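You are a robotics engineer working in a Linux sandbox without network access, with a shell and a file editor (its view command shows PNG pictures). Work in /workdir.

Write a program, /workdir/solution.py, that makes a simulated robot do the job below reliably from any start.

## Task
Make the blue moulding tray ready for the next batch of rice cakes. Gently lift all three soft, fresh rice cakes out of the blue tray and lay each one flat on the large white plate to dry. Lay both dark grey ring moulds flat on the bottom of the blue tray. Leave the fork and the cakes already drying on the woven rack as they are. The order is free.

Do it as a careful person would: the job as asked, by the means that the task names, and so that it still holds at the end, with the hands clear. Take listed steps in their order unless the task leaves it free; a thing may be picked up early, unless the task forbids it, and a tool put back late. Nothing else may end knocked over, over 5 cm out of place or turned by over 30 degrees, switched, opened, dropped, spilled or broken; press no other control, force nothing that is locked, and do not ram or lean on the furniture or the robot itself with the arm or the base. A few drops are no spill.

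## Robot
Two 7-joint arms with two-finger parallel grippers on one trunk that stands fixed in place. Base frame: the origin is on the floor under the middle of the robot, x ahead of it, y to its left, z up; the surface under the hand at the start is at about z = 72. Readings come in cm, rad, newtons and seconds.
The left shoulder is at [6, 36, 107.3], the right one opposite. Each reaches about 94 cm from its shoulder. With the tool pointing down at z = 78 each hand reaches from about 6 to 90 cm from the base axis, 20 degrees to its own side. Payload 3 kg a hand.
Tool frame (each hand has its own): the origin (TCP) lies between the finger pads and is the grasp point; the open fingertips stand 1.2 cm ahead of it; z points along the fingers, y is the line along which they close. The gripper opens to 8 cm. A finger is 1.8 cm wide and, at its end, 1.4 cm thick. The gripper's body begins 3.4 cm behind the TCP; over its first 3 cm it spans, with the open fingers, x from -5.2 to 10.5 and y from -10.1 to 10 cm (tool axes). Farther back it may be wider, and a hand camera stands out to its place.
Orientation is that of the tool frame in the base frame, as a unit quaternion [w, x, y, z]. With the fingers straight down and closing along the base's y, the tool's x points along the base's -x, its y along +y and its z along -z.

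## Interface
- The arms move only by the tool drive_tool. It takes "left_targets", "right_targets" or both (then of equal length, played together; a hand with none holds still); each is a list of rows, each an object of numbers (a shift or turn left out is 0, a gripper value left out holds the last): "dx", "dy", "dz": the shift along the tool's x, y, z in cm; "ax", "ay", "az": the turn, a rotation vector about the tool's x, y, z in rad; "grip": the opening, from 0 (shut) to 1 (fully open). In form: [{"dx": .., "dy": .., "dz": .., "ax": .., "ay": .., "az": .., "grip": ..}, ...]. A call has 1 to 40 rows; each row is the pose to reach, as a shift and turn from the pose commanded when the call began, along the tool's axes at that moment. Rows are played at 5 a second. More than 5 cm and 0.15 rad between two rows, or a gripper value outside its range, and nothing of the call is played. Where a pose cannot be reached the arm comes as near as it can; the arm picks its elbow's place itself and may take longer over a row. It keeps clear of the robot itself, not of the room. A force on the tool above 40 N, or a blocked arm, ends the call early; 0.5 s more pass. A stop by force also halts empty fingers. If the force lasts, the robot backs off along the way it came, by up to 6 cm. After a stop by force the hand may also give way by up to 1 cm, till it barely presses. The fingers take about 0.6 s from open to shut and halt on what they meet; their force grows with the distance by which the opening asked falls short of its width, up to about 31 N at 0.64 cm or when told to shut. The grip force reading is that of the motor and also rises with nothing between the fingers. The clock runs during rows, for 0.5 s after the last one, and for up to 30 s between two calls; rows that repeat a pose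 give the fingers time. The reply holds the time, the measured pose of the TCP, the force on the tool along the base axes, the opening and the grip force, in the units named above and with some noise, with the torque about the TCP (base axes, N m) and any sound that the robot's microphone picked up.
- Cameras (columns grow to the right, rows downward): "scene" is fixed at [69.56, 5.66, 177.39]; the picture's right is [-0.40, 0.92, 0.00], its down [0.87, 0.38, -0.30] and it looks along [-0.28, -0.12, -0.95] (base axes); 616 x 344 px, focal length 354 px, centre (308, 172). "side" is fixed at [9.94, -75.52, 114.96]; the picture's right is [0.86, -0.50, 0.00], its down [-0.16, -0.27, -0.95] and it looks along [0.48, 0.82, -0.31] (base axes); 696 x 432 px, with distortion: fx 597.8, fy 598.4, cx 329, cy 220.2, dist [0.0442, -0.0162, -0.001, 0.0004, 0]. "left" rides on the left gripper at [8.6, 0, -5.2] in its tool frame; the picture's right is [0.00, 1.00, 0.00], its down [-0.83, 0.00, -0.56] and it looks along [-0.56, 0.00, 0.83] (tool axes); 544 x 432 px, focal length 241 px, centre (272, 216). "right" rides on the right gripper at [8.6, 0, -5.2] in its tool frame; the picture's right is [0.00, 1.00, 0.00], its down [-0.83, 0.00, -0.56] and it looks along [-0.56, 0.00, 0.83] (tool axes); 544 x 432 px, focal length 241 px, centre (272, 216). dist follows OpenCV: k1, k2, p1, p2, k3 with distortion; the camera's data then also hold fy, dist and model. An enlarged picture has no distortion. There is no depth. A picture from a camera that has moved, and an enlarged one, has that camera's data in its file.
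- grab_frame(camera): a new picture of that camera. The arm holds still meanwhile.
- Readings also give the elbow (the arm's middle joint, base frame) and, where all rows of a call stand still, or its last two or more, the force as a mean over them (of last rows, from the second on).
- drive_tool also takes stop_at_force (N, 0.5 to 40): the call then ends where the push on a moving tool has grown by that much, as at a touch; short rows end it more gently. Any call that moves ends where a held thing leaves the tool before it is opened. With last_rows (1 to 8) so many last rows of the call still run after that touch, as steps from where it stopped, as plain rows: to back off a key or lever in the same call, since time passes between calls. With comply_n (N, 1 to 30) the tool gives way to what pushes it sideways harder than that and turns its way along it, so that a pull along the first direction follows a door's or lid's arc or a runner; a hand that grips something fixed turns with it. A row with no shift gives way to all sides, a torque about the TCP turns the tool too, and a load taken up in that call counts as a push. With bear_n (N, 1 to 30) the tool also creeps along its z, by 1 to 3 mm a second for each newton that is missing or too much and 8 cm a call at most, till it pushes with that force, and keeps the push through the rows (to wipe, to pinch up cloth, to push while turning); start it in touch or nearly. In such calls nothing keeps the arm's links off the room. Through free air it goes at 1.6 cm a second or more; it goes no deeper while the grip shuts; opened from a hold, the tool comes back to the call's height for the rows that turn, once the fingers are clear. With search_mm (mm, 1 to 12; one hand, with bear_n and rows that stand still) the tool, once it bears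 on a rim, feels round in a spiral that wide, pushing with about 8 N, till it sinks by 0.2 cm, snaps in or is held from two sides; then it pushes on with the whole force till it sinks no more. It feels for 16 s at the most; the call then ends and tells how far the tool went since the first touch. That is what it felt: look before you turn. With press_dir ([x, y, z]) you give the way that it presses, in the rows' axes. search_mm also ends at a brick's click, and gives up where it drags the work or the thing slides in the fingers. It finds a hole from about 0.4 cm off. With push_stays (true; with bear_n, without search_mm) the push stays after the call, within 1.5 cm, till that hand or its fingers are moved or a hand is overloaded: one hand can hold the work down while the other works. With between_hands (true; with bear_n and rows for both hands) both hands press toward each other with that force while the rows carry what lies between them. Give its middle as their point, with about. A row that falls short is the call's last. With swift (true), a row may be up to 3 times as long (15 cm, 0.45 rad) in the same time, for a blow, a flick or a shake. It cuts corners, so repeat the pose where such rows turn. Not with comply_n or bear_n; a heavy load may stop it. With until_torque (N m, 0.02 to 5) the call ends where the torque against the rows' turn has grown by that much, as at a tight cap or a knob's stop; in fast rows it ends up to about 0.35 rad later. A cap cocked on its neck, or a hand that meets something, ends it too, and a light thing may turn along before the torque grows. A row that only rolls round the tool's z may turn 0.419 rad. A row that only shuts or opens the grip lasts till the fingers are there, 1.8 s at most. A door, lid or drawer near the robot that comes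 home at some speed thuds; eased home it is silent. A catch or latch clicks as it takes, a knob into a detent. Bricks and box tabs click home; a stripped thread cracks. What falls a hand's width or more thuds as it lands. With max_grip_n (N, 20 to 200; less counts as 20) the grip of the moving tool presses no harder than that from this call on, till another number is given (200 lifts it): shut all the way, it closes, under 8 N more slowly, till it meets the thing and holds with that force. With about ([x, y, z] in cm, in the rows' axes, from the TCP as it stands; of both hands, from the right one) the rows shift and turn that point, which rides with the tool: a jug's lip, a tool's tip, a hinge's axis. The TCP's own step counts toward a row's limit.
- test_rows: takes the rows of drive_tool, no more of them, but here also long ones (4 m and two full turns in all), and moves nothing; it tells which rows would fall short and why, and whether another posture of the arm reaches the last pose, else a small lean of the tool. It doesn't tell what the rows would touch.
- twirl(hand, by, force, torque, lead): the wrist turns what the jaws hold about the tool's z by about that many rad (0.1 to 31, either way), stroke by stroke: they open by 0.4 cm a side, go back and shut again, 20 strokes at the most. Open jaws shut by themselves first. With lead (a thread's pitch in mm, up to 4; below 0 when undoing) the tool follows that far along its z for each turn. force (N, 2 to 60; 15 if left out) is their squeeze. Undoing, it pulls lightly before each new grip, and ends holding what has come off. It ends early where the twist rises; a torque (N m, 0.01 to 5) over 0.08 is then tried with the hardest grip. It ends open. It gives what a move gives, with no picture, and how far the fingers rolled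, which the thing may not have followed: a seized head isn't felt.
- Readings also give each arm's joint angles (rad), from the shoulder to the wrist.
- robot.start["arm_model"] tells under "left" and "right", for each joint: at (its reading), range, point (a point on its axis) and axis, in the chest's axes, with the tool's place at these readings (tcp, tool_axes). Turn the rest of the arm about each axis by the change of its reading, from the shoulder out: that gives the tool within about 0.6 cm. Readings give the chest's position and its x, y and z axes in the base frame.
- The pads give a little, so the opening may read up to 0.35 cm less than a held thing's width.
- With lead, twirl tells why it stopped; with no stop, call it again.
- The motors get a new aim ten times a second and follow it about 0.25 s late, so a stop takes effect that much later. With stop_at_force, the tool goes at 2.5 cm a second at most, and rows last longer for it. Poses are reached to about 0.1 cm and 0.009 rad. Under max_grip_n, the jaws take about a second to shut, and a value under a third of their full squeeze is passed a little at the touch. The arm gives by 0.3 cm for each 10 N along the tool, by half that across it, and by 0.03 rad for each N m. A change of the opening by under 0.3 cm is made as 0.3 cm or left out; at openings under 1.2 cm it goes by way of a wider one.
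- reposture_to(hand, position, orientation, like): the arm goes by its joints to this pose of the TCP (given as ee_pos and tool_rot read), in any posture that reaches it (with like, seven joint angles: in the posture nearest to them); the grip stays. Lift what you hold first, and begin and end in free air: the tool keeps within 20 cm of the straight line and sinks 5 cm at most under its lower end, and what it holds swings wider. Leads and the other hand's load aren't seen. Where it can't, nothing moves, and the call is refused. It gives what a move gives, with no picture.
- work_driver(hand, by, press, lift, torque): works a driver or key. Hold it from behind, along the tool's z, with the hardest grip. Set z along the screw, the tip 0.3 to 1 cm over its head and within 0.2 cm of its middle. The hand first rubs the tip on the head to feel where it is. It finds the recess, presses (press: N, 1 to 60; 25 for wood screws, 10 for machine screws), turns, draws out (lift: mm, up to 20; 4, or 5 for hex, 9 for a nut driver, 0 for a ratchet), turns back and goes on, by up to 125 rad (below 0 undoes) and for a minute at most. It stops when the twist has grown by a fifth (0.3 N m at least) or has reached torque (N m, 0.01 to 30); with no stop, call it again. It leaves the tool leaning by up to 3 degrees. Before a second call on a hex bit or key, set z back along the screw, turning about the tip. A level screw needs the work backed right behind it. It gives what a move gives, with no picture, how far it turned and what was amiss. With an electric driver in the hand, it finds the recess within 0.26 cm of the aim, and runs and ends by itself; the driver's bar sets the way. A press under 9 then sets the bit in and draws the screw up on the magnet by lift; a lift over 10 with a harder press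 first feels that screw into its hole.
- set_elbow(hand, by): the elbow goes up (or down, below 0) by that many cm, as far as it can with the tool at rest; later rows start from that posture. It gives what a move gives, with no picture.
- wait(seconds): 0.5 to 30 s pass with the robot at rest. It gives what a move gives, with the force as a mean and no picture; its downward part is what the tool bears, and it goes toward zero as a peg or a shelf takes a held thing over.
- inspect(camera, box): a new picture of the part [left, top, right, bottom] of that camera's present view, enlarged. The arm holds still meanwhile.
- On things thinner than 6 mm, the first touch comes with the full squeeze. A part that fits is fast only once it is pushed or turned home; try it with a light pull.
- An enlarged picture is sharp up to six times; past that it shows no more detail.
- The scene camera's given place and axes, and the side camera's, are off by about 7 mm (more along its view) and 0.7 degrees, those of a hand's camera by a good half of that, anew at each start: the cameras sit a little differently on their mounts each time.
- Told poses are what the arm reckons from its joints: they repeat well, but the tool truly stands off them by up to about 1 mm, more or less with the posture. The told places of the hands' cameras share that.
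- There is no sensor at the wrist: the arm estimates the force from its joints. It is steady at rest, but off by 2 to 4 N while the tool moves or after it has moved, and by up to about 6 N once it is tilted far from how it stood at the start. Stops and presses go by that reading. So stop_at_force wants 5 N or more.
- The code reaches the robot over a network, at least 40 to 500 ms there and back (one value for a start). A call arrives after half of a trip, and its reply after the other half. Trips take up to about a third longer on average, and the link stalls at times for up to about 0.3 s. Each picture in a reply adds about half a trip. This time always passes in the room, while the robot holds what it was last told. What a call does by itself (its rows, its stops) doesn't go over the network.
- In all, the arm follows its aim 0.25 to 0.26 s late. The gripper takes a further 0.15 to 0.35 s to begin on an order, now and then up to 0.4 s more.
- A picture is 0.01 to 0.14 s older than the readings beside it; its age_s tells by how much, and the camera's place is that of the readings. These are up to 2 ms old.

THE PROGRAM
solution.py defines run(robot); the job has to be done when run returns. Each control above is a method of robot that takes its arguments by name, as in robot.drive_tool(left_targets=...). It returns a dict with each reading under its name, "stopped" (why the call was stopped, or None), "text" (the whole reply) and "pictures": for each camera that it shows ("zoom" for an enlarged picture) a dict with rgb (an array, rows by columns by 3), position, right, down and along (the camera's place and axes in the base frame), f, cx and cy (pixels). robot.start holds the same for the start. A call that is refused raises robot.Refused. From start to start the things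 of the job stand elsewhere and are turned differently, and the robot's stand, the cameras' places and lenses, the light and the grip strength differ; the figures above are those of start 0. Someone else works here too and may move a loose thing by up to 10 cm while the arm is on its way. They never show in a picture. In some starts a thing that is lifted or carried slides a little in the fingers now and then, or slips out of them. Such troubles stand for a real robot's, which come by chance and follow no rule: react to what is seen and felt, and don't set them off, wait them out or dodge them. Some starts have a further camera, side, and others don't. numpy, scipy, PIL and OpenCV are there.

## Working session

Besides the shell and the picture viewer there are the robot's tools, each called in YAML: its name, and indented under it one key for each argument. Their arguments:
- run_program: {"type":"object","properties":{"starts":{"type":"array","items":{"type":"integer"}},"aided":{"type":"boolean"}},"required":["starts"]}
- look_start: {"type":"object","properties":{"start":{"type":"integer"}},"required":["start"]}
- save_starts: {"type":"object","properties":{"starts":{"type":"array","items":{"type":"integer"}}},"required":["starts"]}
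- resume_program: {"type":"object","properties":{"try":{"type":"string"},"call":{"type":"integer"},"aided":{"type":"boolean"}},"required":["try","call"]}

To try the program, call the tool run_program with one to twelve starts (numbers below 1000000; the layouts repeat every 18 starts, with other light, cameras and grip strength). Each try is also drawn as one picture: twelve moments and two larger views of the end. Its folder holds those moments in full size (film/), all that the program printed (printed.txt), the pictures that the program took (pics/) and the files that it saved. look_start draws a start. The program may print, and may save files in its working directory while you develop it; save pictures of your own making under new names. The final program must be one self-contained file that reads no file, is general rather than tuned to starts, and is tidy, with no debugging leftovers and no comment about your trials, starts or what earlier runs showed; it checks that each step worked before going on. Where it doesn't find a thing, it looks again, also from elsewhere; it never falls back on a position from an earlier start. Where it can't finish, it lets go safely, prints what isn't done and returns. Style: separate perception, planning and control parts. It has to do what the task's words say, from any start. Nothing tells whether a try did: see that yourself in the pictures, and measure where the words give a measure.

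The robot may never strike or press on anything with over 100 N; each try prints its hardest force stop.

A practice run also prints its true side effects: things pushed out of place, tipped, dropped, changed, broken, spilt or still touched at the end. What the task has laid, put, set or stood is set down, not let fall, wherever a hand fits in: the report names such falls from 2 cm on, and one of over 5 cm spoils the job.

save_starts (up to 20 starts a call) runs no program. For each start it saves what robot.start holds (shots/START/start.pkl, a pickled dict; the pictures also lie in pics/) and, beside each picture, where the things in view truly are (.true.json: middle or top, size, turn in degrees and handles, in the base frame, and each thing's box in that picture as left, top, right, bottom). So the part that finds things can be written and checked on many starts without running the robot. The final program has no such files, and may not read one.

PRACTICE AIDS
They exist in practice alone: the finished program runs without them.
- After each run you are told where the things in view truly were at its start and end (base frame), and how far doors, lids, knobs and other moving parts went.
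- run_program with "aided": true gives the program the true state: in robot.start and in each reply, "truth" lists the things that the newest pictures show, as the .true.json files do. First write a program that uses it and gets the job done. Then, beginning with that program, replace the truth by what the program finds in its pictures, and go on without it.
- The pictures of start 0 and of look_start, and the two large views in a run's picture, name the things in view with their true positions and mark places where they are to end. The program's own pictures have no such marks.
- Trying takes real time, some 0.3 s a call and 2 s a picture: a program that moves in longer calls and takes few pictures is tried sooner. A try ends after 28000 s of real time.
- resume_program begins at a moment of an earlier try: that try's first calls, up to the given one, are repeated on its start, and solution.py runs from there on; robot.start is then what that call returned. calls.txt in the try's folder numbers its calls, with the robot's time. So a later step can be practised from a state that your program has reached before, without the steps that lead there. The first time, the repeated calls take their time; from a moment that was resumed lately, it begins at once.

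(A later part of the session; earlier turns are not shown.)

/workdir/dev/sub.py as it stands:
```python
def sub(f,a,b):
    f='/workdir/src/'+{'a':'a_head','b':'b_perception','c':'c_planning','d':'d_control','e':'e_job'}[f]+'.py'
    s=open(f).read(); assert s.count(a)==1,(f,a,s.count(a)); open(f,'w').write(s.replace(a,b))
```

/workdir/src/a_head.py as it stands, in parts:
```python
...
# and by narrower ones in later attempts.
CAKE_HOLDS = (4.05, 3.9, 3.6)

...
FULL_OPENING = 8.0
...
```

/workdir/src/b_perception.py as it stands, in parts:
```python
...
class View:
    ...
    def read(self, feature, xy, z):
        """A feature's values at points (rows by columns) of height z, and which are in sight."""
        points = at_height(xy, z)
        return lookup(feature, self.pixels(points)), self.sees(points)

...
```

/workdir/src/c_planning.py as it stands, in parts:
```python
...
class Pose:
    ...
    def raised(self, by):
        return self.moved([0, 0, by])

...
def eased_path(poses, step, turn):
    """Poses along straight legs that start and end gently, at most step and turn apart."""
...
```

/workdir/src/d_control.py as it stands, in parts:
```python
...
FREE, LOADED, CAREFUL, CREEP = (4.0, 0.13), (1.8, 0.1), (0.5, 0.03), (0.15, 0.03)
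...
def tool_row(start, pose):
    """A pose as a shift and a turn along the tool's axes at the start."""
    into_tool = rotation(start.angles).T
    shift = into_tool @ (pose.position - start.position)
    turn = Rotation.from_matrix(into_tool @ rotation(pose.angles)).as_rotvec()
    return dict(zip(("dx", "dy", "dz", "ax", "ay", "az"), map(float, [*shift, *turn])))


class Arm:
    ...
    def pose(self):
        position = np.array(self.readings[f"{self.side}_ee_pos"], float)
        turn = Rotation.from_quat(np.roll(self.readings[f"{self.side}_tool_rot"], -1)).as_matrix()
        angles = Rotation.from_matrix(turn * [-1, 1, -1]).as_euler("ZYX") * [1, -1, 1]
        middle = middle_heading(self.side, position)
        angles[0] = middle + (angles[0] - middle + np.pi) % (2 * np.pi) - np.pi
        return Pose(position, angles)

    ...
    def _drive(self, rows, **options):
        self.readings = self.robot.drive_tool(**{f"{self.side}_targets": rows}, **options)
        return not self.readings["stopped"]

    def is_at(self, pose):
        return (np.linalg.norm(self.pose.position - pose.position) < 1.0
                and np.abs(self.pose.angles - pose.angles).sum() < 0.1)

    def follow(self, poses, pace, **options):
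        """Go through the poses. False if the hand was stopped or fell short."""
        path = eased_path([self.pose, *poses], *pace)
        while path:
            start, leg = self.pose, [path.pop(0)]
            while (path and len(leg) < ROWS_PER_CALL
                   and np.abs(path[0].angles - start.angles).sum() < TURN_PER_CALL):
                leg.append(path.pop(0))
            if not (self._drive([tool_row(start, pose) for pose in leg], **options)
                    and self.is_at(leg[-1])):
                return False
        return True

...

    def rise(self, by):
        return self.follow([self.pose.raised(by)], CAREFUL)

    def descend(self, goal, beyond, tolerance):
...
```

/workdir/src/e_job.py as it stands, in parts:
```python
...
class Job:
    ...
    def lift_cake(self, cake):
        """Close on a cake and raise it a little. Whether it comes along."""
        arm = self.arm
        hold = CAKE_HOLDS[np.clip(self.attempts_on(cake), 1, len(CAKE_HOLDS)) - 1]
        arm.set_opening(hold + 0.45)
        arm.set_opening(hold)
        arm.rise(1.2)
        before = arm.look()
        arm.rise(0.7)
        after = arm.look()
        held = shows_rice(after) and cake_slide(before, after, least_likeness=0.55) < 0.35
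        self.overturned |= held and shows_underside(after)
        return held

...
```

```bash
cd /workdir; cat src/b_perception.py
```

```text
# ---------------------------------------------------------------------------- perception

OUTLINE_BLUR = 0.6


def blur(image, sigma):
    return cv2.GaussianBlur(image.astype(np.float32), (0, 0), sigma)


def disc(radius, step):
    return cv2.getStructuringElement(cv2.MORPH_ELLIPSE, (2 * round(radius / step) + 1,) * 2)


def lookup(image, pixels):
    """Interpolated values of an image at pixel places given in an array of rows by columns."""
    return cv2.remap(image, (pixels - 0.5).astype(np.float32), None, cv2.INTER_LINEAR)


def tool_pixels(picture, points, mount_error):
    """Where points of the tool frame show in a hand camera's picture."""
    local = (points - CAMERA_PLACE - mount_error) @ CAMERA_AXES.T
    return picture["f"] * local[..., :2] / local[..., 2:] + [picture["cx"], picture["cy"]]


def measure_mount_error(picture, opening):
    """How far the camera truly sits from its told place, from the outline of the dark finger
    pads. Gives the shift in the tool frame and the quality of the match."""
    inner, outer = opening / 2 + 0.05, opening / 2 + 0.94
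    shoulder, front, back, low, high = opening / 2 + 0.82, 0.88, -0.82, 0.93, -0.59
    edges = np.array([[(front, outer, low), (front, outer, high)],
                      [(front, shoulder, high), (back, shoulder, high)],
                      [(front, inner, low), (front, outer, low)],
                      [(back, shoulder, high), (back, inner, high)]])
    edges = np.concatenate([edges, edges * [1, -1, 1]])
    pads = np.repeat([[front, opening / 2 + 0.5, high], [front, -opening / 2 - 0.5, high]], 4, 0)
    ends = tool_pixels(picture, edges, 0)
    normals = (ends[:, 1] - ends[:, 0])[:, ::-1] * [-1, 1]
    normals /= np.linalg.norm(normals, axis=1, keepdims=True)
    normals *= np.sign(((ends[:, 0] - tool_pixels(picture, pads, 0)) * normals).sum(1))[:, None]
    shares = np.linspace(0.12, 0.88, 10)[:, None]
    points = (edges[:, :1] + shares * (edges[:, 1:] - edges[:, :1])).reshape(-1, 3)
    normals = np.repeat(normals, len(shares), 0)
    light = np.log(blur(picture["rgb"].max(2), 0.8) + 10)

    def match(shifts, gap, gain):
        pixels = tool_pixels(picture, points, shifts[:, None])
        rise = lookup(light, pixels + gap * normals) - lookup(light, pixels - gap * normals)
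        return np.tanh(gain * rise).mean(1)

    ticks = np.arange(-1.4, 1.41, 0.1)
    shifts = np.array(list(product(ticks, ticks, ticks)))
    rough = shifts[np.argmax(match(shifts, 2.5, 2.0))]
    fine = minimize(lambda shift: -match(shift[None], 1.2, 0.7)[0], rough, method="Nelder-Mead",
                    options={"initial_simplex": rough + 0.04 * np.eye(4, 3), "xatol": 0.003})
    return fine.x, -fine.fun


def measure_colour_gains(picture, opening, mount_error):
    """The gains for red, green and blue that take out a camera's colour cast, as it shows on the
    grey links of the fingers. A slight tint may come from the room, and is left."""
    link = np.linspace((0.9, opening / 2 + 1.2, -1.4), (0.9, opening / 2 + 1.9, -2.6), 20)
    pixels = tool_pixels(picture, np.array([link, link * [1, -1, 1]]), mount_error)
    colours = np.log((lookup(blur(picture["rgb"], 3), pixels) + 1) / LINK_COLOUR).reshape(-1, 3)
    cast = np.median(colours - colours.mean(1, keepdims=True), axis=0)
    return np.exp(np.clip(cast, -0.04, 0.04) - cast)


class View:
    """A hand camera's picture, as feature images that are read at points of the room."""

    def __init__(self, picture, mount_error, colour_gains, opening, holding=False):
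        self.picture, self.mount_error = picture, mount_error
        self.axes = np.array([picture["right"], picture["down"], picture["along"]], float)
        self.position = picture["position"] + (CAMERA_AXES @ mount_error) @ self.axes
        rgb = picture["rgb"] * colour_gains
        red, green, blue = np.moveaxis(np.log(blur(rgb, 1.0) + 12), 2, 0)
        self.light = np.log(blur(rgb.mean(2), 0.6) + 12)
        self.blue = np.minimum(green, blue) - red - 3 * np.maximum(green - blue - 0.08, 0)
        self.green = green - np.maximum(red, blue)
        self.cool = blue - red
        self.white = np.minimum(np.minimum(red, green), blue)
        self.uncovered = self._uncovered(opening, holding)

    def _uncovered(self, opening, holding):
        """The part of the picture that neither the hand nor its load hides."""
        mask = np.zeros(self.light.shape, np.uint8)
        mask[2:int(0.915 * len(mask)), 2:-2] = 1
        levels = [(1.3, 1.1, -0.2, 1.7), (-0.8, 1.1, -0.2, 1.8), (-3.5, 1.5, 0.6, 3.2)]
        solids = [[(x * half, side * (opening / 2 + y), z)
                   for z, half, *span in pair for x in (1, -1) for y in span]
                  for side in (1, -1) for pair in (levels[:2], levels[1:])]
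        if holding:
            solids.append(np.concatenate([at_height(3.3 * circle(16), z) for z in (-0.7, 2.0)]))
        for solid in solids:
            pixels = tool_pixels(self.picture, np.array(solid), self.mount_error)
            cv2.fillConvexPoly(mask, cv2.convexHull(np.round(pixels).astype(np.int32)), 0)
        return mask

    def pixels(self, points):
        local = (points - self.position) @ self.axes.T
        pixels = self.picture["f"] * local[..., :2] / np.maximum(local[..., 2:], 1e-3)
        return np.clip(pixels + [self.picture["cx"], self.picture["cy"]], 0, self.light.shape[::-1])

    def sees(self, points):
        """Which points of the room are in sight."""
        columns, rows = np.moveaxis(self.pixels(points).astype(int), -1, 0)
        return np.pad(self.uncovered, (0, 1))[rows, columns] > 0

    def read(self, feature, xy, z):
        """A feature's values at points (rows by columns) of height z, and which are in sight."""
        points = at_height(xy, z)
        return lookup(feature, self.pixels(points)), self.sees(points)

    def slant(self, xy, z):
        """Sideways run of the line of sight for each cm of height."""
        return (xy - self.position[:2]) / (self.position[2] - z)

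    def footprint(self, half, step):
        """A grid over the piece of the work top that the camera looks at."""
        ahead = self.axes[2] - 0.2 * self.axes[1]
        middle = self.position + ahead * (RACK_Z - self.position[2]) / ahead[2]
        return grid(middle[:2], half, step)

    def scale(self, xy, z):
        """Pixels for each cm at a place."""
        return self.picture["f"] / max((at_height(xy, z) - self.position) @ self.axes[2], 5.0)

    def grain(self, scale):
        """Feature image of rice grains: how much the light varies in the direction in which it
        varies least, so that the edges of shadows do not count."""
        down, across = np.gradient(blur(self.light, 0.05 * scale))
        a, b, c = (blur(term, 0.2 * scale) for term in (down ** 2, across ** 2, down * across))
        return scale * np.sqrt(np.maximum(a + b - np.hypot(a - b, 2 * c), 0))


def edge_offsets(view, feature, points, normals, z, reach, least):
    """Where the feature falls most steeply along each normal, and whether it falls by least.
    Also tells which of these lines are in sight."""
    steps = np.linspace(-reach, reach, 41)
    values, seen = view.read(feature, points[:, None] + steps[:, None] * normals[:, None], z)
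    values = cv2.blur(values, (3, 1))
    fall = np.maximum(values[:, :-4] - values[:, 4:], 0)
    near_peak = np.abs(np.arange(fall.shape[1]) - fall.argmax(1)[:, None]) <= 3
    weights = fall ** 2 * near_peak + 1e-12
    offsets = (weights * steps[2:-2]).sum(1) / weights.sum(1)
    seen = seen.all(1)
    return offsets, seen & (fall.max(1) > least), seen


def robust_solve(terms, offsets, found, tolerance, stiffness=0.01):
    """Least squares that ignores stray offsets. Gives the solution and the rows that agree."""
    weights = found.astype(float)
    damping = np.diag(np.broadcast_to(stiffness, terms.shape[1]))
    for scale in (8, 4, 2, 1.4, 1, 1):
        solution = np.linalg.solve(terms.T * weights @ terms + damping, terms.T * weights @ offsets)
        misses = offsets - terms @ solution
        weights = found / (1 + (misses / (scale * tolerance)) ** 2) ** 2
    return solution, found & (np.abs(misses) < 2 * tolerance)


def shifted(values, radius, count, step):
    """Copies of a map that hold the values found at this radius, one for each direction."""
    return np.array([np.roll(values, tuple(-np.round(radius * way / step).astype(int)), (0, 1))
                     for way in circle(count)])


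def peaks(score, xy, least, spacing):
    """Places of the highest scores, best first, at least a spacing apart."""
    score, places = score.copy(), []
    while score.max() > least:
        places.append(xy[np.unravel_index(score.argmax(), score.shape)])
        score[distance(xy, places[-1]) < spacing] = least
    return places


def track_tray(view, tray):
    """The tray's pose refined on its edges, or None if the edges in sight are not there."""
    for span in (1.5, 0.8):
        points, normals = tray.outline()
        offsets, found, seen = edge_offsets(view, view.blue, points, normals, TRAY_RIM_Z,
                                            span, 0.05)
        arms = points - tray.xy
        turn = (arms[:, 0] * normals[:, 1] - arms[:, 1] * normals[:, 0]) / 10
        rise = (view.slant(points, TRAY_RIM_Z) * normals).sum(1)
        change, agree = robust_solve(np.column_stack([normals, turn, rise]), offsets, found, 0.15,
                                     [2.0, 2.0, 2.0, 5.0])
        if agree.sum() < max(0.6 * seen.sum(), 8):
            return None
        tray = Tray(tray.xy + change[:2], tray.yaw + change[2] / 10)
    return tray


def find_tray(view):
    """The tray: a blue rectangle of the right size, wholly in sight."""
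    step = 0.3
    xy = view.footprint(50, step)
    blue, seen = view.read(view.blue, xy, TRAY_RIM_Z)
    mask = cv2.morphologyEx(((blue > 0.3) & seen).astype(np.uint8), cv2.MORPH_OPEN, np.ones((3, 3)))
    count, labels, stats, _ = cv2.connectedComponentsWithStats(mask)
    if count < 2:
        return None
    patch = xy[labels == 1 + stats[1:, cv2.CC_STAT_AREA].argmax()].astype(np.float32)
    centre, size, degrees = cv2.minAreaRect(patch)
    if np.abs(np.sort(size)[::-1] - 2 * TRAY_HALF).max() > 2.5:
        return None
    return track_tray(view, Tray(np.array(centre), np.radians(degrees + 90 * (size[1] > size[0]))))


def track_plate(view, plate):
    """The plate's place refined on its outline, or None if the outline is not there."""
    normals = circle(96)
    for span in (1.5, 1.0):
        points = plate.xy + PLATE_RADIUS * normals
        offsets, found, seen = edge_offsets(view, view.white, points, normals, PLATE_RIM_Z,
                                            span, 0.06)
        rise = (view.slant(points, PLATE_RIM_Z) * normals).sum(1)
        change, agree = robust_solve(np.column_stack([normals, rise]), offsets, found, 0.2,
                                     [0.3, 0.3, 0.5])
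        if agree.sum() < max(0.6 * seen.sum(), 20) or abs(change[2]) > 1.2:
            return None
        plate = Plate(plate.xy + change[:2])
    return plate


def find_plate(view):
    """The plate: a disc of the right size that is whiter than what lies round it."""
    step = 0.5
    xy = view.footprint(60, step)
    white, seen = view.read(view.white, xy, PLATE_RIM_Z)
    inner, outer = (shifted(white, PLATE_RADIUS + d, 48, step) for d in (-0.9, 0.9))
    both = np.logical_and(*(shifted(seen, PLATE_RADIUS + d, 48, step) for d in (-0.9, 0.9)))
    score = (np.tanh((inner - outer) / 0.3) * both).sum(0) / np.maximum(both.sum(0), 22)
    plates = (track_plate(view, Plate(place)) for place in peaks(score, xy, 0.5, 4)[:3])
    return next(filter(None, plates), None)


FIND_DISH = {"tray": find_tray, "plate": find_plate}


def support_map(view, scene, support, step):
    """A grid over a support, the height of its ground, and the cells that show that support."""
    if support == "rack":
        xy, ground = view.footprint(min(50, 1.6 * (view.position[2] - RACK_Z)), step), RACK_Z
    else:
        centre = scene.dishes[support].xy
        xy, ground = grid(centre, 22, step), scene.ground(support, centre)
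    level = ground + 0.7
    shows = view.sees(at_height(xy, level))
    for name, dish in scene.dishes.items():
        inset = dish.inset(xy - view.slant(xy, level) * (dish.rim_z - level))
        shows &= inset > 0.7 if name == support else (inset < -0.3) | (support == "tray")
    return xy, ground, shows


def cake_feature(view, support, place, z):
    """The feature in which rice stands out from this support, and by how much at least."""
    scale = view.scale(place, z)
    if support == "tray":
        return -view.blue, 0.3
    if support == "plate":
        return np.log(view.grain(scale) + 0.02) - 6 * blur(view.cool, 0.15 * scale), 1.2
    evenly_light = cv2.morphologyEx(view.light, cv2.MORPH_OPEN, disc(0.9, 1 / scale))
    return blur(view.cool + 0.25 * evenly_light, 0.15 * scale), 0.2


def ring_feature(view, support):
    """The feature in which a ring stands out from this support, and by how much at least."""
    if support == "tray":
        return -view.blue, 0.12
    if support == "plate":
        return -view.white, 0.3
    return view.cool, 0.05


def outline_offsets(view, scene, kind, support, points, normals, z, span):
    """Where the outline of a thing lies along these normals, and where it was found. What
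    overhangs the plate's rim is seen against the rack."""
    if kind is RING:
        feature, contrast = ring_feature(view, support)
        return edge_offsets(view, feature, points, normals, z, span, 0.4 * contrast)[:2]
    feature, contrast = cake_feature(view, support, points.mean(0), z)
    offsets, found, _ = edge_offsets(view, feature, points, normals, z, span, 0.12 * contrast)
    if support == "plate":
        beyond = scene.dishes[support].inset(points + 0.5 * normals) < 0
        if beyond.any():
            offsets[beyond], found[beyond] = outline_offsets(
                view, scene, kind, "rack", points[beyond], normals[beyond], z, span)
    return offsets, found


def refine(view, scene, kind, support, xy):
    """A thing measured on its outline near a place, or None if no such outline is there."""
    level = scene.ground(support, xy) + kind.waist
    half_height, enough = (0.35, 0.6) if kind is CAKE else (RING.height / 2, 0.45)
    normals = circle(48)
    oval = unit(2 * np.arctan2(normals[:, 1], normals[:, 0]))
    terms = np.column_stack([normals, np.ones(len(normals)), oval])
    for span in (1.0, 0.7, 0.7, 0.7):
        smear = half_height * np.abs(normals @ view.slant(xy, level))
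        points = xy + (kind.radius + smear)[:, None] * normals
        offsets, found = outline_offsets(view, scene, kind, support, points, normals, level, span)
        change, agree = robust_solve(terms, offsets, found, 0.18, [0.1, 0.1, 0.3, 2.0, 2.0])
        xy = xy + change[:2]
    if agree.mean() < enough:
        return None
    return Thing(kind, support, xy, scene.ground(support, xy), agree.mean())


def cake_places(view, scene, support):
    """Middles of discs of rice. In a dish they stand out from the whole of it; on the patchy
    weave of the rack only from what lies next to them."""
    step = 0.2
    xy, ground, shows = support_map(view, scene, support, step)
    if not shows.any():
        return []
    feature, contrast = cake_feature(view, support, xy[shows].mean(0), ground)
    values = view.read(feature, xy, ground + CAKE.waist)[0]
    if support != "rack":
        rice = blur(shows & (values > np.percentile(values[shows], 35) + contrast), 0.25 / step)
        depth = step * cv2.distanceTransform((rice > 0.5).astype(np.uint8), cv2.DIST_L2, 5)
        return peaks(np.where(depth < 4.5, blur(depth, 0.3 / step), 0), xy, 1.4, 3.6)
    radii = CAKE.radius - 0.6, CAKE.radius + 0.7
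    inner, outer = (shifted(values, radius, 24, step) for radius in radii)
    both = np.logical_and(*(shifted(shows, radius, 24, step) for radius in radii))
    falls = np.clip((np.minimum(inner, blur(values, 3)) - outer) / contrast, -0.5, 1)
    score = shows * (falls * both).sum(0) / np.maximum(both.sum(0), 14)
    return peaks(blur(score, 1), xy, 0.48, 4)


def ring_places(view, scene, support):
    """Middles of grey circles that differ from the support both inside and outside."""
    step = 0.2
    xy, ground, shows = support_map(view, scene, support, step)
    feature, contrast = ring_feature(view, support)
    level = ground + RING.waist
    values = blur(view.read(feature, xy, level)[0], 0.6)
    shows &= view.read(view.green, xy, level)[0] < 0.12
    radius = RING.radius - RING_WALL / 2
    wall, inner, outer = (shifted(values, radius + d, 20, step) for d in (0, -1.1, 1.1))
    standing_out = np.where(shifted(shows, radius, 20, step), wall - np.maximum(inner, outer), 0)
    return peaks(np.sort(standing_out, axis=0)[5:12].mean(0), xy, contrast, 4)


def find_things(view, scene, kind, support):
    """The things of one kind that a view shows on a support, the best seen first. A thing on the
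    plate's rim may show only in part, so its middle is sought further out as well."""
    places = (cake_places if kind is CAKE else ring_places)(view, scene, support)
    if support == "plate":
        centre = scene.dishes[support].xy
        places += [centre + stretch * (place - centre) for place in places
                   for stretch in (1.1, 1.2) if distance(place, centre) > PLATE_SHOULDER]
    candidates = filter(None, (refine(view, scene, kind, support, place) for place in places))
    things = []
    for thing in sorted(candidates, key=lambda thing: -thing.match):
        if all(distance(thing.xy, other.xy) > 1.4 * kind.radius for other in things):
            things.append(thing)
    return things


def find_clutter(view, scene):
    """Top points of what else lies in the tray: the fork, but not loose grains."""
    step = 0.25
    xy, ground, shows = support_map(view, scene, "tray", step)
    blue = view.read(view.blue, xy, ground + 0.6)[0]
    mask = shows & (blue < 0.75 * cv2.morphologyEx(blue, cv2.MORPH_CLOSE, np.ones((17, 17))))
    for thing in scene.things:
        mask &= distance(xy, thing.xy) > thing.kind.radius + OUTLINE_BLUR
    _, labels, stats, _ = cv2.connectedComponentsWithStats(mask.astype(np.uint8))
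    mask &= stats[labels, cv2.CC_STAT_AREA] * step ** 2 > 3.5
    return at_height(xy[mask], ground + 1.5)


def observe(view, scene, support, kinds):
    """Add what a view shows on a support to the scene. Gives the things seen."""
    things = [thing for kind in kinds for thing in find_things(view, scene, kind, support)]
    scene.add(things)
    if support == "tray":
        out_of_sight = scene.clutter[~view.sees(scene.clutter)]
        scene.clutter = np.concatenate([find_clutter(view, scene), out_of_sight])
    return things


def read_scene(views):
    """The scene that some views show. Where they differ on a dish, the nearer view counts."""
    scene = Scene()
    for name, find in FIND_DISH.items():
        sightings = {distance(view.position, dish.xy): dish
                     for view, dish in zip(views, map(find, views)) if dish}
        if sightings:
            scene.dishes[name] = sightings[min(sightings)]
    for name, dish in scene.dishes.items():
        for view in sorted(views, key=lambda view: -distance(view.position, dish.xy)):
            observe(view, scene, name, (CAKE, RING))
    rings = [ring for view in views for ring in find_things(view, scene, RING, "rack")]
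    for ring in sorted(rings, key=lambda ring: ring.match):
        scene.add([ring])
    scene.keep_best_seen()
    scene.drying = [place for view in views for place in cake_places(view, scene, "rack")]
    scene.trim_drying()
    return scene


def add_covered_rings(scene, earlier):
    """A ring that a dish has been pushed over is hard to see. It is taken to lie where it did."""
    for ring in earlier.of_kind(RING):
        if (len(scene.of_kind(RING)) < RING.count and ring.support == "rack"
                and scene.covers(ring) and not ring.among(scene.things)):
            scene.add([ring])


def add_stray_cakes(views, scene, drying):
    """Add fresh cakes that have fallen onto the rack on the way from the tray to the plate.
    Drying holds the middles of the cakes that were on the rack at the outset."""
    way = np.linspace(scene.dishes["tray"].xy, scene.dishes["plate"].xy, 20)
    strays = [cake for view in views for cake in find_things(view, scene, CAKE, "rack")
              if distance(way, cake.xy).min() < PLATE_RADIUS + CAKE.radius
              and all(distance(place, cake.xy) > CAKE.radius for place in drying)]
    for cake in sorted(strays, key=lambda cake: -cake.match):
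        if len(scene.of_kind(CAKE)) < CAKE.count and not cake.among(scene.things):
            scene.add([cake])
    scene.trim_drying()


def missing(scene):
    """The names of what the job needs and the scene lacks."""
    return ([name for name in FIND_DISH if name not in scene.dishes]
            + [kind.name for kind in (CAKE, RING) if len(scene.of_kind(kind)) < kind.count])


def tray_stays(view, tray):
    """Whether, seen from close by, the blue ends where the tray's edge should be."""
    step = 0.5
    xy = grid(view.position, 22, step)
    blue, seen = view.read(view.blue, xy, TRAY_RIM_Z)
    slant = view.slant(xy, TRAY_RIM_Z)
    margin = 0.7 + 0.4 * np.linalg.norm(slant, axis=-1)
    at_rim, at_floor = tray.inset(xy), tray.inset(xy + slant * (TRAY_RIM_Z - TRAY_FLOOR_Z))
    lacking = (at_rim > margin) & (at_floor < TRAY_WALL_INSET) & (blue < 0.15)
    excess = (at_rim < -margin) & (at_floor < 0) & (blue > 0.3)
    LOG("tray_stays", (seen & lacking).sum() * step ** 2, (seen & excess).sum() * step ** 2)  # DEV
    return (seen & (lacking | excess)).sum() * step ** 2 < 8


def plate_stays(view, plate):
    """Whether, seen from close by, the white ends where the plate's edge should be. The plate
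    may stand a little askew, so a slanting view is given more leeway."""
    normals = circle(192)
    points = plate.xy + PLATE_RADIUS * normals
    leeway = 1 + np.abs((view.slant(points, PLATE_RIM_Z) * normals).sum(1, keepdims=True))
    _, found, seen = edge_offsets(view, view.white, points, leeway * normals, PLATE_RIM_Z,
                                  0.6, 0.06)
    LOG("plate outline", found.sum(), seen.sum())  # DEV
    return found.sum() >= 0.85 * seen.sum()


DISH_STAYS = {"tray": tray_stays, "plate": plate_stays}


def held_patch(view, feature, rows, columns):
    """The part of a feature image round the top of a cake between the fingers."""
    column, row = tool_pixels(view.picture, np.array([0.4, 0, 0.1]), view.mount_error).astype(int)
    return feature[row - rows:row + rows, column - columns:column + columns]


def shows_rice(view):
    """Whether grains of rice fill the space between the fingers."""
    grain = view.grain(view.picture["f"] / np.linalg.norm(CAMERA_PLACE))
    LOG("grain", round(float(np.percentile(held_patch(view, grain, 20, 30), 25)), 2))  # DEV
    return np.percentile(held_patch(view, grain, 20, 30), 25) > 0.3


def shows_underside(view):
    """Whether a held cake is upside down. Its top is lumpy, while its underside is flat, with
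    thin white grains in a tan ground."""
    fine, lumps, light, cool = (held_patch(view, feature, 20, 30).ravel() for feature in (
        view.light - blur(view.light, 1.5), blur(view.light, 3) - blur(view.light, 6),
        view.light - blur(view.light, 3), view.cool - blur(view.cool, 3)))
    LOG("under", round(float(fine.std() / lumps.std() * np.corrcoef(light, cool)[0, 1]), 2))  # DEV
    return fine.std() / lumps.std() * np.corrcoef(light, cool)[0, 1] > 1.4


def cake_slide(before, after, least_likeness=-1):
    """How far the pattern of grains between the fingers has slid from one view to the next.
    Infinity if it is not found again with the least likeness asked for."""
    likeness = cv2.matchTemplate(held_patch(after, blur(after.light, 1.0), 50, 45),
                                 held_patch(before, blur(before.light, 1.0), 20, 30),
                                 cv2.TM_CCOEFF_NORMED)
    shift = np.unravel_index(likeness.argmax(), likeness.shape) - np.array(likeness.shape) // 2
    pixels_per_cm = before.picture["f"] * CAMERA_PLACE[0] / (CAMERA_PLACE @ CAMERA_PLACE)
    LOG("NCC", round(float(likeness.max()), 2), shift)  # DEV
    return np.linalg.norm(shift) / pixels_per_cm if likeness.max() > least_likeness else np.inf
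```

```bash
cd /workdir; cat src/c_planning.py; cat dev/hook.py dev/build.sh dev/exp_one.py dev/exp_close.py dev/exp_ab.py
```

```text
# ------------------------------------------------------------------------------ planning

CARRY_Z, SURVEY_Z, TURNING_DISTANCE = 80.8, 112.0, 54.0
TILTS = [(0, 0.025), (0, -0.025)] + [(pitch, 0) for pitch in np.arange(-0.7, 0.35, 0.1)]
CROWDING_COSTS = {0.2: 12.0, 0.6: 2.5, 1.0: 1.0, 1.6: 0.4}
HIGHEST_COST, NO_PLACE_COST = 16.0, 150.0
OFF_CENTRE_GRIPS = (0.0, 0.7, -0.7, 1.4, -1.4, 2.0, -2.0)


@dataclass
class Pose:
    """A pose of the TCP. Its angles are heading, pitch and roll. With all three 0 the fingers
    point down and the camera looks ahead; a pitch below 0 raises the camera."""
    position: np.ndarray
    angles: np.ndarray

    def moved(self, by):
        return Pose(self.position + by, self.angles)

    def raised(self, by):
        return self.moved([0, 0, by])

    def aloft(self, load=None):
        """The pose itself, or straight above it at the height at which this load is carried."""
        return self.raised(max(CARRY_Z + RING_DROOP * (load is RING) - self.position[2], 0))


def rotation(angles):
    return Rotation.from_euler("ZYX", np.multiply(angles, [1, -1, 1])).as_matrix() * [-1, 1, -1]


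def shoulder(side):
    return SHOULDER * [1, SIDES[side], 1]


def nearer_side(*places):
    return min(SIDES, key=lambda side: distance(np.array(places), shoulder(side)).max())


def middle_heading(side, position):
    """The heading in the middle of the range through which the wrist can turn at a place."""
    offset = position - shoulder(side)
    return np.arctan2(offset[..., 1], offset[..., 0]) - SIDES[side] * WRIST_TURN_MIDDLE


def reachable(side, position, angles, slack=0.0):
    along = rotation(angles)[..., 2]
    offset = position - shoulder(side)
    aside = offset - along * (offset * along).sum(-1, keepdims=True)
    aside /= np.linalg.norm(aside, axis=-1, keepdims=True)
    stretch = np.linalg.norm(offset - WRIST_BACK * along - WRIST_ASIDE * aside, axis=-1)
    twist = np.abs(angles[..., 0] - middle_heading(side, position))
    return ((WRIST_REACH[0] - slack < stretch) & (stretch < WRIST_REACH[1] + slack)
            & (twist < WRIST_TURN + slack / 4))


def camera_pose(xy, pitch):
    """The pose that puts the hand's camera high above a place."""
    angles = np.array([0.0, pitch, 0.0])
    return Pose(at_height(xy, SURVEY_Z) - rotation(angles) @ CAMERA_PLACE, angles)


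def park_pose(side):
    return Pose(np.array([60.0, 45.0 * SIDES[side], 105.0]), np.zeros(3))


def hand_outline(narrow, wide):
    """Points on the underside of the hand, with the fingers anywhere between two openings."""
    def slab(x_range, y_range, z, step):
        ticks = [np.linspace(low, high, int(np.ceil((high - low) / step)) + 1)
                 for low, high in (x_range, y_range)]
        return at_height(list(product(*ticks)), z)

    finger = np.concatenate([slab((-half, half), (narrow / 2, wide / 2 + thickness), z, step)
                             for z, half, thickness, step in
                             ((1.2, 0.9, 1.4, 0.5), (-0.4, 1.0, 1.9, 1.0), (-1.9, 1.3, 2.6, 1.0))])
    body = [slab((-2.0, 2.0), (-9.6, 9.6), -3.45, 1.0),
            slab((-3.2, 3.2), (-10.1, 10.1), -4.5, 2.0),
            slab((-5.2, -3.2), (-5.0, 5.0), -4.5, 1.2),
            slab((3.2, 10.3), (-2.5, 2.5), -4.9, 1.2)]
    return np.concatenate([finger, finger * [1, -1, 1], *body])


class Terrain:
    """A height map of all that the hand could meet round a place."""
    HALF, STEP = 30, 0.2

    def __init__(self, scene, centre):
        xy = grid(centre, self.HALF, self.STEP)
        self.corner = xy[0, 0]
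        height = np.full(xy.shape[:2], RACK_Z)
        for dish in scene.dishes.values():
            height = np.maximum(height, np.where(dish.inset(xy) > 0, dish.height(xy), 0))
        drying = [Thing(CAKE, "rack", place, RACK_Z) for place in scene.drying]
        for thing in scene.things + drying:
            if distance(thing.xy, centre) < self.HALF:
                covered = distance(xy, thing.xy) < thing.kind.radius
                height[covered] = np.maximum(height[covered], thing.ground + thing.kind.height)
        np.maximum.at(height, self._cells(scene.clutter), scene.clutter[:, 2])
        self.widened = {margin: cv2.dilate(height, disc(margin, self.STEP))
                        for margin in CROWDING_COSTS}

    def _cells(self, points):
        cells = np.round((points[..., :2] - self.corner) / self.STEP).astype(int)
        cells = np.clip(cells, 0, round(2 * self.HALF / self.STEP))
        return cells[..., 0], cells[..., 1]

    def crowding(self, points):
        """For each set of points, a cost that grows as they come near to anything."""
        cells = self._cells(points)
        depths = {margin: (height[cells] - points[..., 2]).max(-1)
                  for margin, height in self.widened.items()}
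        return sum(cost * np.clip(depths[margin] / 0.3, 0, 1)
                   for margin, cost in CROWDING_COSTS.items())


@dataclass(frozen=True)
class Stance:
    """How the fingers stand round a thing: their range of openings, how far ahead of the TCP its
    middle lies, and the gaps under the fingertips that will do, each with a cost."""
    openings: tuple
    depth: float
    gaps: dict


def grasp_stance(kind):
    return Stance((2 * kind.radius, kind.approach), 0.55, {0.02: 0.0, 0.37: 6.3})


def release_stance(kind):
    return Stance((kind.release - 1.2, kind.release), 1.3,
                  {kind.gap + more: 5 * more for more in (0.0, 0.4, 0.8, 1.3)})


class HandPlanner:
    """Chooses how the hand of one side stands with its fingers round a place. It prefers room,
    and angles like the given ones. Balks are earlier poses that could not be taken; their
    headings are shunned."""

    def __init__(self, side, terrain, stance, like, balks):
        self.side, self.terrain, self.balks = side, terrain, balks
        options = np.array([(heading, *tilt, *gap) for heading, tilt, gap in
                            product(np.arange(-4.5, 4.6, 0.15), TILTS, stance.gaps.items())])
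        changes = np.abs(options[:, :3] - like)
        costs = changes @ [0.12, 5.0, 120.0] + 2.0 * (changes[:, 1] > 0.05) + options[:, 4]
        order = np.argsort(costs)
        self.angles, self.costs = options[order, :3], costs[order]
        turns = rotation(self.angles)
        self.outlines = hand_outline(*stance.openings) @ turns.transpose(0, 2, 1)
        self.offsets = -stance.depth * turns[..., 2]
        self.offsets[:, 2] = options[order, 3] - self.outlines[..., 2].min(1)

    def best(self, xy, ground, ahead=0.0):
        """The cheapest pose and its cost; None and infinity where there is none. The fingers
        stand so far ahead of the place, along the heading."""
        positions = at_height(xy + ahead * unit(self.angles[:, 0]), ground) + self.offsets
        costs = self.costs + 1.5 * abs(ahead)
        for balk in self.balks:
            if distance(balk.position, xy) < 2:
                costs += 4 * (np.abs(np.sin(self.angles[:, 0] - balk.angles[0])) < 0.4)
        options = np.flatnonzero(reachable(self.side, positions, self.angles))
        pose, least = None, HIGHEST_COST
        for batch in np.split(options, range(60, len(options), 60)):
            if not len(batch) or self.costs[batch[0]] >= least:
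                break
            outlines = self.outlines[batch] + positions[batch, None]
            totals = costs[batch] + self.terrain.crowding(outlines)
            if totals.min() < least:
                chosen = batch[totals.argmin()]
                pose, least = Pose(positions[chosen], self.angles[chosen]), totals.min()
        return pose, least if pose else np.inf


def side_for(scene, thing):
    return nearer_side(thing.xy, scene.dishes[thing.kind.destination].xy)


def plan_grasp(scene, thing, side, heading, balks):
    """The pose in which to take a thing, and its cost. A ring under a rim may be gripped off its
    centre."""
    terrain = Terrain(scene.without(thing), thing.xy)
    planner = HandPlanner(side, terrain, grasp_stance(thing.kind), (heading, 0, 0), balks)
    grips = OFF_CENTRE_GRIPS if thing.kind is RING and scene.covers(thing) else [0.0]
    return min((planner.best(thing.xy, thing.ground, ahead) for ahead in grips),
               key=lambda plan: plan[1])


def way_out(scene, thing):
    """The least sideways shift that frees a thing from under the rims of the dishes beside it,
    and keeps it off the drying cakes."""
    shifts = grid((0, 0), 6, 0.2).reshape(-1, 2)
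    places, radius = thing.xy + shifts, thing.kind.radius
    covered = sum(np.maximum(dish.inset(places) + radius + 0.7, 0)
                  for name, dish in scene.dishes.items() if name != thing.support)
    to_drying = distance(places[:, None], np.reshape(scene.drying, (-1, 2))).min(1, initial=np.inf)
    bumping = np.maximum(radius + CAKE.radius - to_drying, 0)
    return shifts[np.argmin(distance(shifts, (0, 0)) + 4 * covered + 2 * bumping)]


def spot_options(scene, kind):
    """Places in the destination where a thing could lie flat, and a cost for each."""
    dish = scene.dishes[kind.destination]
    if kind is CAKE:
        radii = np.array([2.0, 3.7, 4.2, 4.7])
        spots = (dish.xy + radii[:, None, None] * circle(24)).reshape(-1, 2)
        return spots, np.repeat([1.0, 0.0, 0.5, 3.0], 24)
    spots = dish.xy + grid((0, 0), 10, 2.5).reshape(-1, 2) @ dish.axes
    spots = spots[dish.inset(spots) > dish.floor_inset + kind.radius + 1.0]
    return spots, 0.05 * distance(spots, dish.xy)


def gap_cost(gap):
    """The cost of a gap between a laid thing and its neighbour."""
    return np.interp(gap, [0.1, 0.2, 0.6, 1.3, 3.0], [2 * NO_PLACE_COST, 12.0, 3.0, 0.3, 0.0])


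def plan_set_down(scene, kind, side, like, balks):
    """The pose in which to lay a thing down so that room is left for those still to come."""
    dish, laid = scene.dishes[kind.destination], scene.on(kind.destination)
    spots, costs = spot_options(scene, kind)
    for thing in laid:
        costs = costs + gap_cost(distance(spots, thing.xy) - kind.radius - thing.kind.radius)
    to_clutter = distance(spots[:, None], scene.clutter).min(1, initial=np.inf)
    costs = costs + gap_cost(to_clutter - kind.radius - 1.0)
    spots, costs = spots[costs < HIGHEST_COST], costs[costs < HIGHEST_COST]
    planner = HandPlanner(side, Terrain(scene, dish.xy), release_stance(kind), like, balks)
    plans = [planner.best(spot, scene.ground(kind.destination, spot)) for spot in spots]
    costs = costs + [cost for _, cost in plans]
    if not np.isfinite(costs).any():
        raise NoRoom(f"no free place in reach for a {kind.name}")
    costs = np.minimum(costs, NO_PLACE_COST)
    to_come = np.clip(kind.count - sum(thing.kind is kind for thing in laid), 1, len(spots))
    sets = np.array(list(combinations(range(len(spots)), to_come)))
    totals = costs[sets].sum(1)
    for first, second in combinations(sets.T, 2):
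        totals += gap_cost(distance(spots[first], spots[second]) - 2 * kind.radius)
    chosen = [plans[index][0] for index in sets[totals.argmin()] if plans[index][0]]
    return min(chosen, key=lambda pose: (pose.angles[1], -distance(pose.position, shoulder(side))))


def lies_well(scene, thing):
    """Whether a thing lies on the level floor of its destination, and on nothing else."""
    if thing.support != thing.kind.destination:
        return False
    dish, radius = scene.dishes[thing.support], thing.kind.radius
    overhang = 1.2 if thing.kind is CAKE else 0.2
    return (dish.inset(thing.xy) > dish.floor_inset + radius - overhang
            and (distance(scene.clutter, thing.xy) > radius + OUTLINE_BLUR + 0.25).all()
            and all(distance(thing.xy, other.xy) > 0.85 * (radius + other.kind.radius)
                    for other in scene.on(thing.support) if other is not thing))


def next_in_turn(scene, things, to_lay_anew, balks):
    """Cakes come before rings. Of these, first come those that must be laid anew, then those
    still to be brought, and last those that only seem to lie badly; among equals the easiest."""
    def turn(thing):
        return (thing.kind is RING, not thing.among(to_lay_anew),
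                thing.support == thing.kind.destination)

    return min((thing for thing in things if turn(thing) == min(map(turn, things))),
               key=lambda thing: plan_grasp(scene, thing, side_for(scene, thing), 0, balks)[1])


def route(side, start, goal):
    """Poses from start to goal. If the hand cannot turn within reach on the straight way, it
    turns at an easy distance from the shoulder."""
    if all(reachable(side, pose.position, pose.angles, slack=0.4)
           for pose in eased_path([start, goal], 2.0, 0.1)):
        return [start, goal]
    outward = ((start.position + goal.position) / 2 - shoulder(side))[:2]
    place = at_height(shoulder(side)[:2] + TURNING_DISTANCE * outward / np.linalg.norm(outward),
                      max(start.position[2], goal.position[2]))
    return [start, Pose(place, start.angles), Pose(place, goal.angles), goal]


def eased_path(poses, step, turn):
    """Poses along straight legs that start and end gently, at most step and turn apart."""
    knots = np.array([[*pose.position, *pose.angles] for pose in poses])
    legs = np.diff(knots, axis=0)
    efforts = np.maximum(np.linalg.norm(legs[:, :3], axis=1) / step,
                         np.abs(legs[:, 3:]).sum(1) / turn)
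    marks = np.concatenate([[0], np.cumsum(efforts + 1e-6)])
    speeds = np.ones(int(np.ceil(marks[-1])) + 3)
    for count, share in enumerate((0.25, 0.5, 0.75)[:len(speeds) // 2]):
        speeds[[count, -1 - count]] = share
    samples = np.cumsum(speeds) * marks[-1] / speeds.sum()
    rows = np.column_stack([np.interp(samples, marks, column) for column in knots.T])
    return [Pose(row[:3], row[3:]) for row in rows]




# ---- dev hook
import pickle, traceback, time as _time
np.set_printoptions(precision=2, suppress=True, linewidth=200)
_log = []
def LOG(*a):
    _log.append(' '.join(str(x) for x in a))
    with open('log.txt', 'a') as f: f.write(_log[-1] + '\n')
class _Spy:
    def __init__(s, r):
        s.r = r; s.n = 0; s.start = dict(r.start); s.Refused = r.Refused
        if not all(h in s.start.get('pictures', {}) for h in SIDES):
            s.start = dict(r.wait(seconds=0.5))
            s.start['pictures'] = {h: r.grab_frame(camera=h)['pictures'][h] for h in SIDES}
    def grab_frame(s, camera):
        s.n += 1; rep = s.r.grab_frame(camera=camera)
        t = [(x['name'][:5], x.get('centre', x.get('top'))) for x in rep.get('truth', []) if 'drying' not in x['name']]
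        LOG(s.n, 'LOOK', camera, t)
        return rep
    def reposture_to(s, **k):
        s.n += 1; h = k['hand']
        try: rep = s.r.reposture_to(**k)
        except s.Refused as e:
            LOG(s.n, 'PRINT reposture refused', e); raise
        LOG('PRINT', s.n, 'reposture', rep['clock'], rep[h + '_ee_pos'], 'J', np.array(rep[h + '_joint angles']), rep['stopped']); return rep
    def drive_tool(s, **k):
        s.n += 1; rep = s.r.drive_tool(**k); h = 'left' if 'left_targets' in k else 'right'
        q = Rotation.from_quat(np.roll(rep[h + '_tool_rot'], -1)).as_matrix()
        a = Rotation.from_matrix(q * [-1, 1, -1]).as_euler('ZYX') * [1, -1, 1]
        LOG(s.n, 't', rep['clock'], h[0], len(k[h + '_targets']), {x: y for x, y in k.items() if 'targets' not in x} or '', rep[h + '_ee_pos'], a, 'F', rep[h + '_contact_force'], 'w', rep[h + '_width'], rep[h + '_finger_force'], 'J', np.array(rep[h + '_joint angles']), (rep['stopped'] or '')[:110], [l for l in rep['text'].split('\n') if 'sound' in l.lower() or 'short' in l.lower()] or '')
        return rep
def _wrap(name, fmt):
    f = globals()[name]
    def g(*a, **k):
        t = _time.process_time(); r = f(*a, **k); LOG('  ', name, fmt(r, *a), 'cpu %.1f' % (_time.process_time() - t)); return r
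    globals()[name] = g
_th = lambda ts: [(t.kind.name[:4], t.support, str(t.xy), round(float(t.match), 2)) for t in ts]
_wrap('read_scene', lambda r, *a: (r.dishes, _th(r.things)))
_wrap('plan_grasp', lambda r, *a: r)
_wrap('plan_set_down', lambda r, *a: r)
_wrap('plate_stays', lambda r, v, p: (r, p, track_plate(v, p)))
DISH_STAYS['plate'] = plate_stays
_wrap('measure_mount_error', lambda r, *a: r)
_obs = observe
def observe(view, scene, support, kinds):
    r = _obs(view, scene, support, kinds)
    if view.position[2] < 100: LOG('   observe', support, _th(r), len(scene.clutter))
    return r
_run = run
_print = print
def print(*a): LOG('PRINT', *a); _print(*a)
def run(robot):
    try: _run(_Spy(robot))
    except Exception:
        LOG(traceback.format_exc()); raise
_wrap('way_out', lambda r, *a: r)
#!/bin/bash
# build.sh [dev-hook files...]: final file when no hook is given
cd /workdir
if [ $# -eq 0 ]; then cat src/[a-e]_*.py | grep -v '# DEV$' > solution.py; else cat src/[a-e]_*.py "$@" > solution.py; fi
python3 -m pyflakes solution.py 2>/dev/null; python3 -c "import ast;ast.parse(open('solution.py').read())"; wc -l solution.py
ATTEMPTS_IN_ALL = 2

def run(robot):
    def d(w, **m):
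        r = robot.drive_tool(right_targets=[dict(grip=w / 8, **m)]); return r
    W = lambda r: r['right_width']
    sign = 1
    for name in ('two', 'one', 'one_nowait', 'two_nowait'):
        out = []
        for k in range(6):
            r = d(6.4); t0 = r['clock']; ws = []
            if name.startswith('two'):
                r = d(4.5); ws.append(W(r)); t0 = r['clock']
            sign = -sign
            r = d(4.0, dx=0.1 * sign) if 'nowait' in name else d(4.0)
            ws += [W(r), 't%.1f' % (r['clock'] - t0)]
            ws += [W(robot.wait(seconds=0.5)) for _ in range(2)]
            out.append(' '.join(map(str, ws)))
        LOG(name, ' | '.join(out))

def _ncc(a, b):
    l = cv2.matchTemplate(held_patch(b, blur(b.light, 1.0), 50, 45), held_patch(a, blur(a.light, 1.0), 20, 30), cv2.TM_CCOEFF_NORMED)
    s = np.unravel_index(l.argmax(), l.shape) - np.array(l.shape) // 2
    return round(float(l.max()), 2), round(float(np.linalg.norm(s) / 20.4), 2)
VARIANTS = [(4.05,), (3.85,), (4.25,)]
def _run(robot):
    seed = int(abs(robot.start['right_ee_pos'][0] * 100 + robot.start['left_ee_pos'][1] * 1000))
    job = Job(robot); job.use('right'); r = robot.r
    last = {}
    g = r.grab_frame
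    def grab(camera):
        last['rep'] = g(camera=camera); return last['rep']
    class R:
        def __getattr__(s, k): return grab if k == 'grab_frame' else getattr(r, k)
    robot.r = R()
    def truth(xy):
        return min((t for t in last['rep']['truth'] if t['name'] == 'fresh rice cake'), key=lambda t: distance(t['centre'], xy))
    job.survey()
    for k in range(3):
        things = [t for t in job.scene.things if t.kind is CAKE and t.support == 'tray']
        if not things: break
        thing = next_in_turn(job.scene, things, [], [])
        try:
            job.use(side_for(job.scene, thing)); arm = job.arm
            pose = job.grasp_for(thing, 0); job.go_above(pose)
            seen = [o for o in observe(arm.look(), job.scene, 'tray', [CAKE]) if o.among([thing])]
            thing = seen[0]; pose = job.grasp_for(thing, pose.angles[0])
        except (StepFailed, IndexError) as e:
            LOG('fail', e); break
        c0 = truth(thing.xy)
        v = VARIANTS[(k + seed) % len(VARIANTS)]
        arm.set_opening(CAKE.approach); job.go_above(pose); job.lower(pose, 0.7, 0.6)
        job.scene.things.remove(thing); arm.load = CAKE
        W = []; F = []
        def note(): W.append(arm.opening); F.append(arm.readings[arm.side + '_finger_force'])
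        arm.set_opening(v[0] + 0.45); note(); arm.set_opening(v[0]); note()
        z0 = arm.pose.position[2]; a = arm.look(); c1 = truth(thing.xy)
        rel = lambda: round(truth(arm.pose.position)['centre'][2] - arm.pose.position[2] - (c1['centre'][2] - z0), 2)
        arm.rise(1.9); note(); b = arm.look(); s1 = rel()
        up = lambda h: tool_row(arm.pose, arm.pose.raised(h))
        s2 = s3 = n2 = n3 = None
        if s1 > -1.2:
            arm._drive([up(h) for h in (5, 10, 10, 10)]); c = arm.look(); s2 = rel(); n2 = _ncc(b, c); note()
            if s2 > -2:
                arm._drive([up(h) for h in (14.9, 14.9, 14.9)], swift=True); d = arm.look(); s3 = rel(); n3 = _ncc(c, d); note()
        LOG('RESULT', dict(k=k, v=v, t=arm.readings['clock'], pitch=round(float(pose.angles[1]), 2), z0=round(float(z0), 2), c0={x: c0[x] for x in c0 if x in ('centre', 'top_z', 'size')}, top1=c1.get('top_z'), off=np.round(np.array(c0['centre'][:2]) - thing.xy, 2).tolist(), W=W, F=F, s=[s1, s2, s3], n=[_ncc(a, b), n2, n3]))
        if s3 is not None and s3 > -2:
            p = plan_set_down(job.scene, CAKE, arm.side, pose.angles, [])
            arm.travel(p); arm.follow([p], LOADED); job.scene.things.append(Thing(CAKE, 'plate', p.position[:2], PLATE_FLOOR_Z))
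            job.let_go()
        else:
            job.let_go(); v = arm.look()
            job.scene.clutter = np.concatenate([job.scene.clutter, at_height(np.array(truth(thing.xy)['centre'][:2]) + 2.3 * circle(30), 74.0)])
```

```bash
cd /workdir; cat dev/exp_lift.py; cat dev/sub.py; ls runs | tail -30; grep -h " w " runs/05[0-9]*/log.txt 2>/dev/null | head -0; ls runs/049_start166
```

```text
def run(robot):
    st = robot.start
    side = min(SIDES, key=lambda h: st[h + '_ee_pos'][2])
    def show(tag, rep):
        t = [x for x in rep.get('truth', []) if x['name'] == 'fresh rice cake']
        p = np.array(rep[side + '_ee_pos']); c = min(t, key=lambda t: distance(t['centre'], p)) if t else None
        _print(tag, 't', rep['clock'], p, 'w', rep[side + '_width'], 'f', rep[side + '_finger_force'], 'F', rep[side + '_contact_force'], c and (np.array(c['centre']) - p, c['top_z']))
    show('start', st)
    q = Rotation.from_quat(np.roll(st[side + '_tool_rot'], -1)).as_matrix()
    _print('angles', Rotation.from_matrix(q * [-1, 1, -1]).as_euler('ZYX') * [1, -1, 1])
    up = q.T @ [0, 0, 1.0]
    for h in (0.4, 0.4, 0.4, 0.7):
        rep = robot.drive_tool(**{side + '_targets': [dict(zip(('dx', 'dy', 'dz'), map(float, up * h * s)), grip=(st[side + '_width'] - 0.03) / 8) for s in (0.25, 0.5, 0.75, 1)]})
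        show('up', {**rep, 'truth': robot.grab_frame(camera=side)['truth']})
def sub(f,a,b):
    f='/workdir/src/'+{'a':'a_head','b':'b_perception','c':'c_planning','d':'d_control','e':'e_job'}[f]+'.py'
    s=open(f).read(); assert s.count(a)==1,(f,a,s.count(a)); open(f,'w').write(s.replace(a,b))
050_start169
050_start170
050_start171
050_start172
050_start173
050_start174
050_start175
050_start176
050_start177
051_start160
051_start162
051_start163
052_start166
053_start166
054_start100
054_start101
054_start102
054_start103
055_start164
056_start165
057_start167
058_start174
059_start164
060_start167
061_start174
062_start167
063_start164
063_start165
063_start167
063_start98
calls.txt
film
film.png
pics
printed.txt
solution.py
```

```bash
cd /workdir; python3 - <<'E'
exec(open('dev/sub.py').read())
sub('a', "CAKE_HOLDS = (4.05, 3.9, 3.6)", "CAKE_HOLDS = (4.05, 3.7, 3.35, 3.0)")
sub('d', '''    def follow(self, poses, pace, **options):
        """Go through the poses. False if the hand was stopped or fell short."""
        path = eased_path([self.pose, *poses], *pace)
''', '''    def follow(self, poses, pace, opening=None, **options):
        """Go through the poses. False if the hand was stopped or fell short."""
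        path = eased_path([self.pose, *poses], *pace)
        grip = {} if opening is None else {"grip": opening / FULL_OPENING}
''')
sub('d', '''            if not (self._drive([tool_row(start, pose) for pose in leg], **options)
                    and self.is_at(leg[-1])):
''', '''            rows = [{**tool_row(start, pose), **grip} for pose in leg]
            if not (self._drive(rows, **options) and self.is_at(leg[-1])):
''')
sub('d', '''    def rise(self, by):
        return self.follow([self.pose.raised(by)], CAREFUL)
''', '''    def rise(self, by, opening=None):
        return self.follow([self.pose.raised(by)], CAREFUL, opening)
''')
sub('e', '''        """Close on a cake and raise it a little. Whether it comes along."""
''', '''        """Close on a cake and raise it a little. Whether it comes along. The fingers are told to
        stay where they have come to rest, since a cake does not spring back after them."""
''')
sub('e', "        arm.rise(1.2)\n", "        arm.rise(1.2, opening=arm.opening - 0.03)\n")
E
dev/build.sh dev/hook.py; cat dev/callof.sh; cat dev/sum.py | head -40
```

```text
1434 solution.py
#!/bin/bash
# callof.sh RUNDIR : picture -> call
paste -d' ' <(ls runs/$1/pics | grep png | grep -v ^000) <(grep grab_frame runs/$1/calls.txt | cut -d' ' -f1) | sed 's/.png /=/' | tr '\n' ' '
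import sys,glob,re
for d in sorted(glob.glob(f'runs/{sys.argv[1]}_start*'), key=lambda s:int(s.split('start')[1])):
    L=open(d+'/log.txt').read().split('\n'); print('==',d,'layout',int(d.split('start')[1])%18)
    out=[]; 
    for i,l in enumerate(L):
        if l.startswith('PRINT') or 'Error' in l: out.append('\n   '+l[:160]+'\n  ')
        elif l.startswith(('NCC','under')): out.append(l)
        elif l.startswith('grain'): out.append('g'+l[6:])
        elif l.startswith('tray_stays'): out.append('T'+l[10:])
        elif 'plate_stays' in l: out.append('P'+('1' if 'True' in l[:30] else '0'))
        elif '40 N' in l: out.append('SPIKE@'+l.split()[0])
        elif 'stopped' in l and 'changed by as much' not in l: out.append('STOP@'+l.split()[0]+l[l.index('stopped'):][:90])
        elif "'stop_at_force': 5" in l:
            m=re.search(r"\} \[(.*?)\] \[(.*?)\]",l); p=m.group(1).split(','); a=[float(x) for x in m.group(2).split()]
            out.append('| z%s%s'%(p[2].strip(), ' a%s'%a[1:] if max(map(abs,a[1:]))>0.02 else '')+('t' if 'stopped' in l else ''))
    print('  ',' '.join(out))
```

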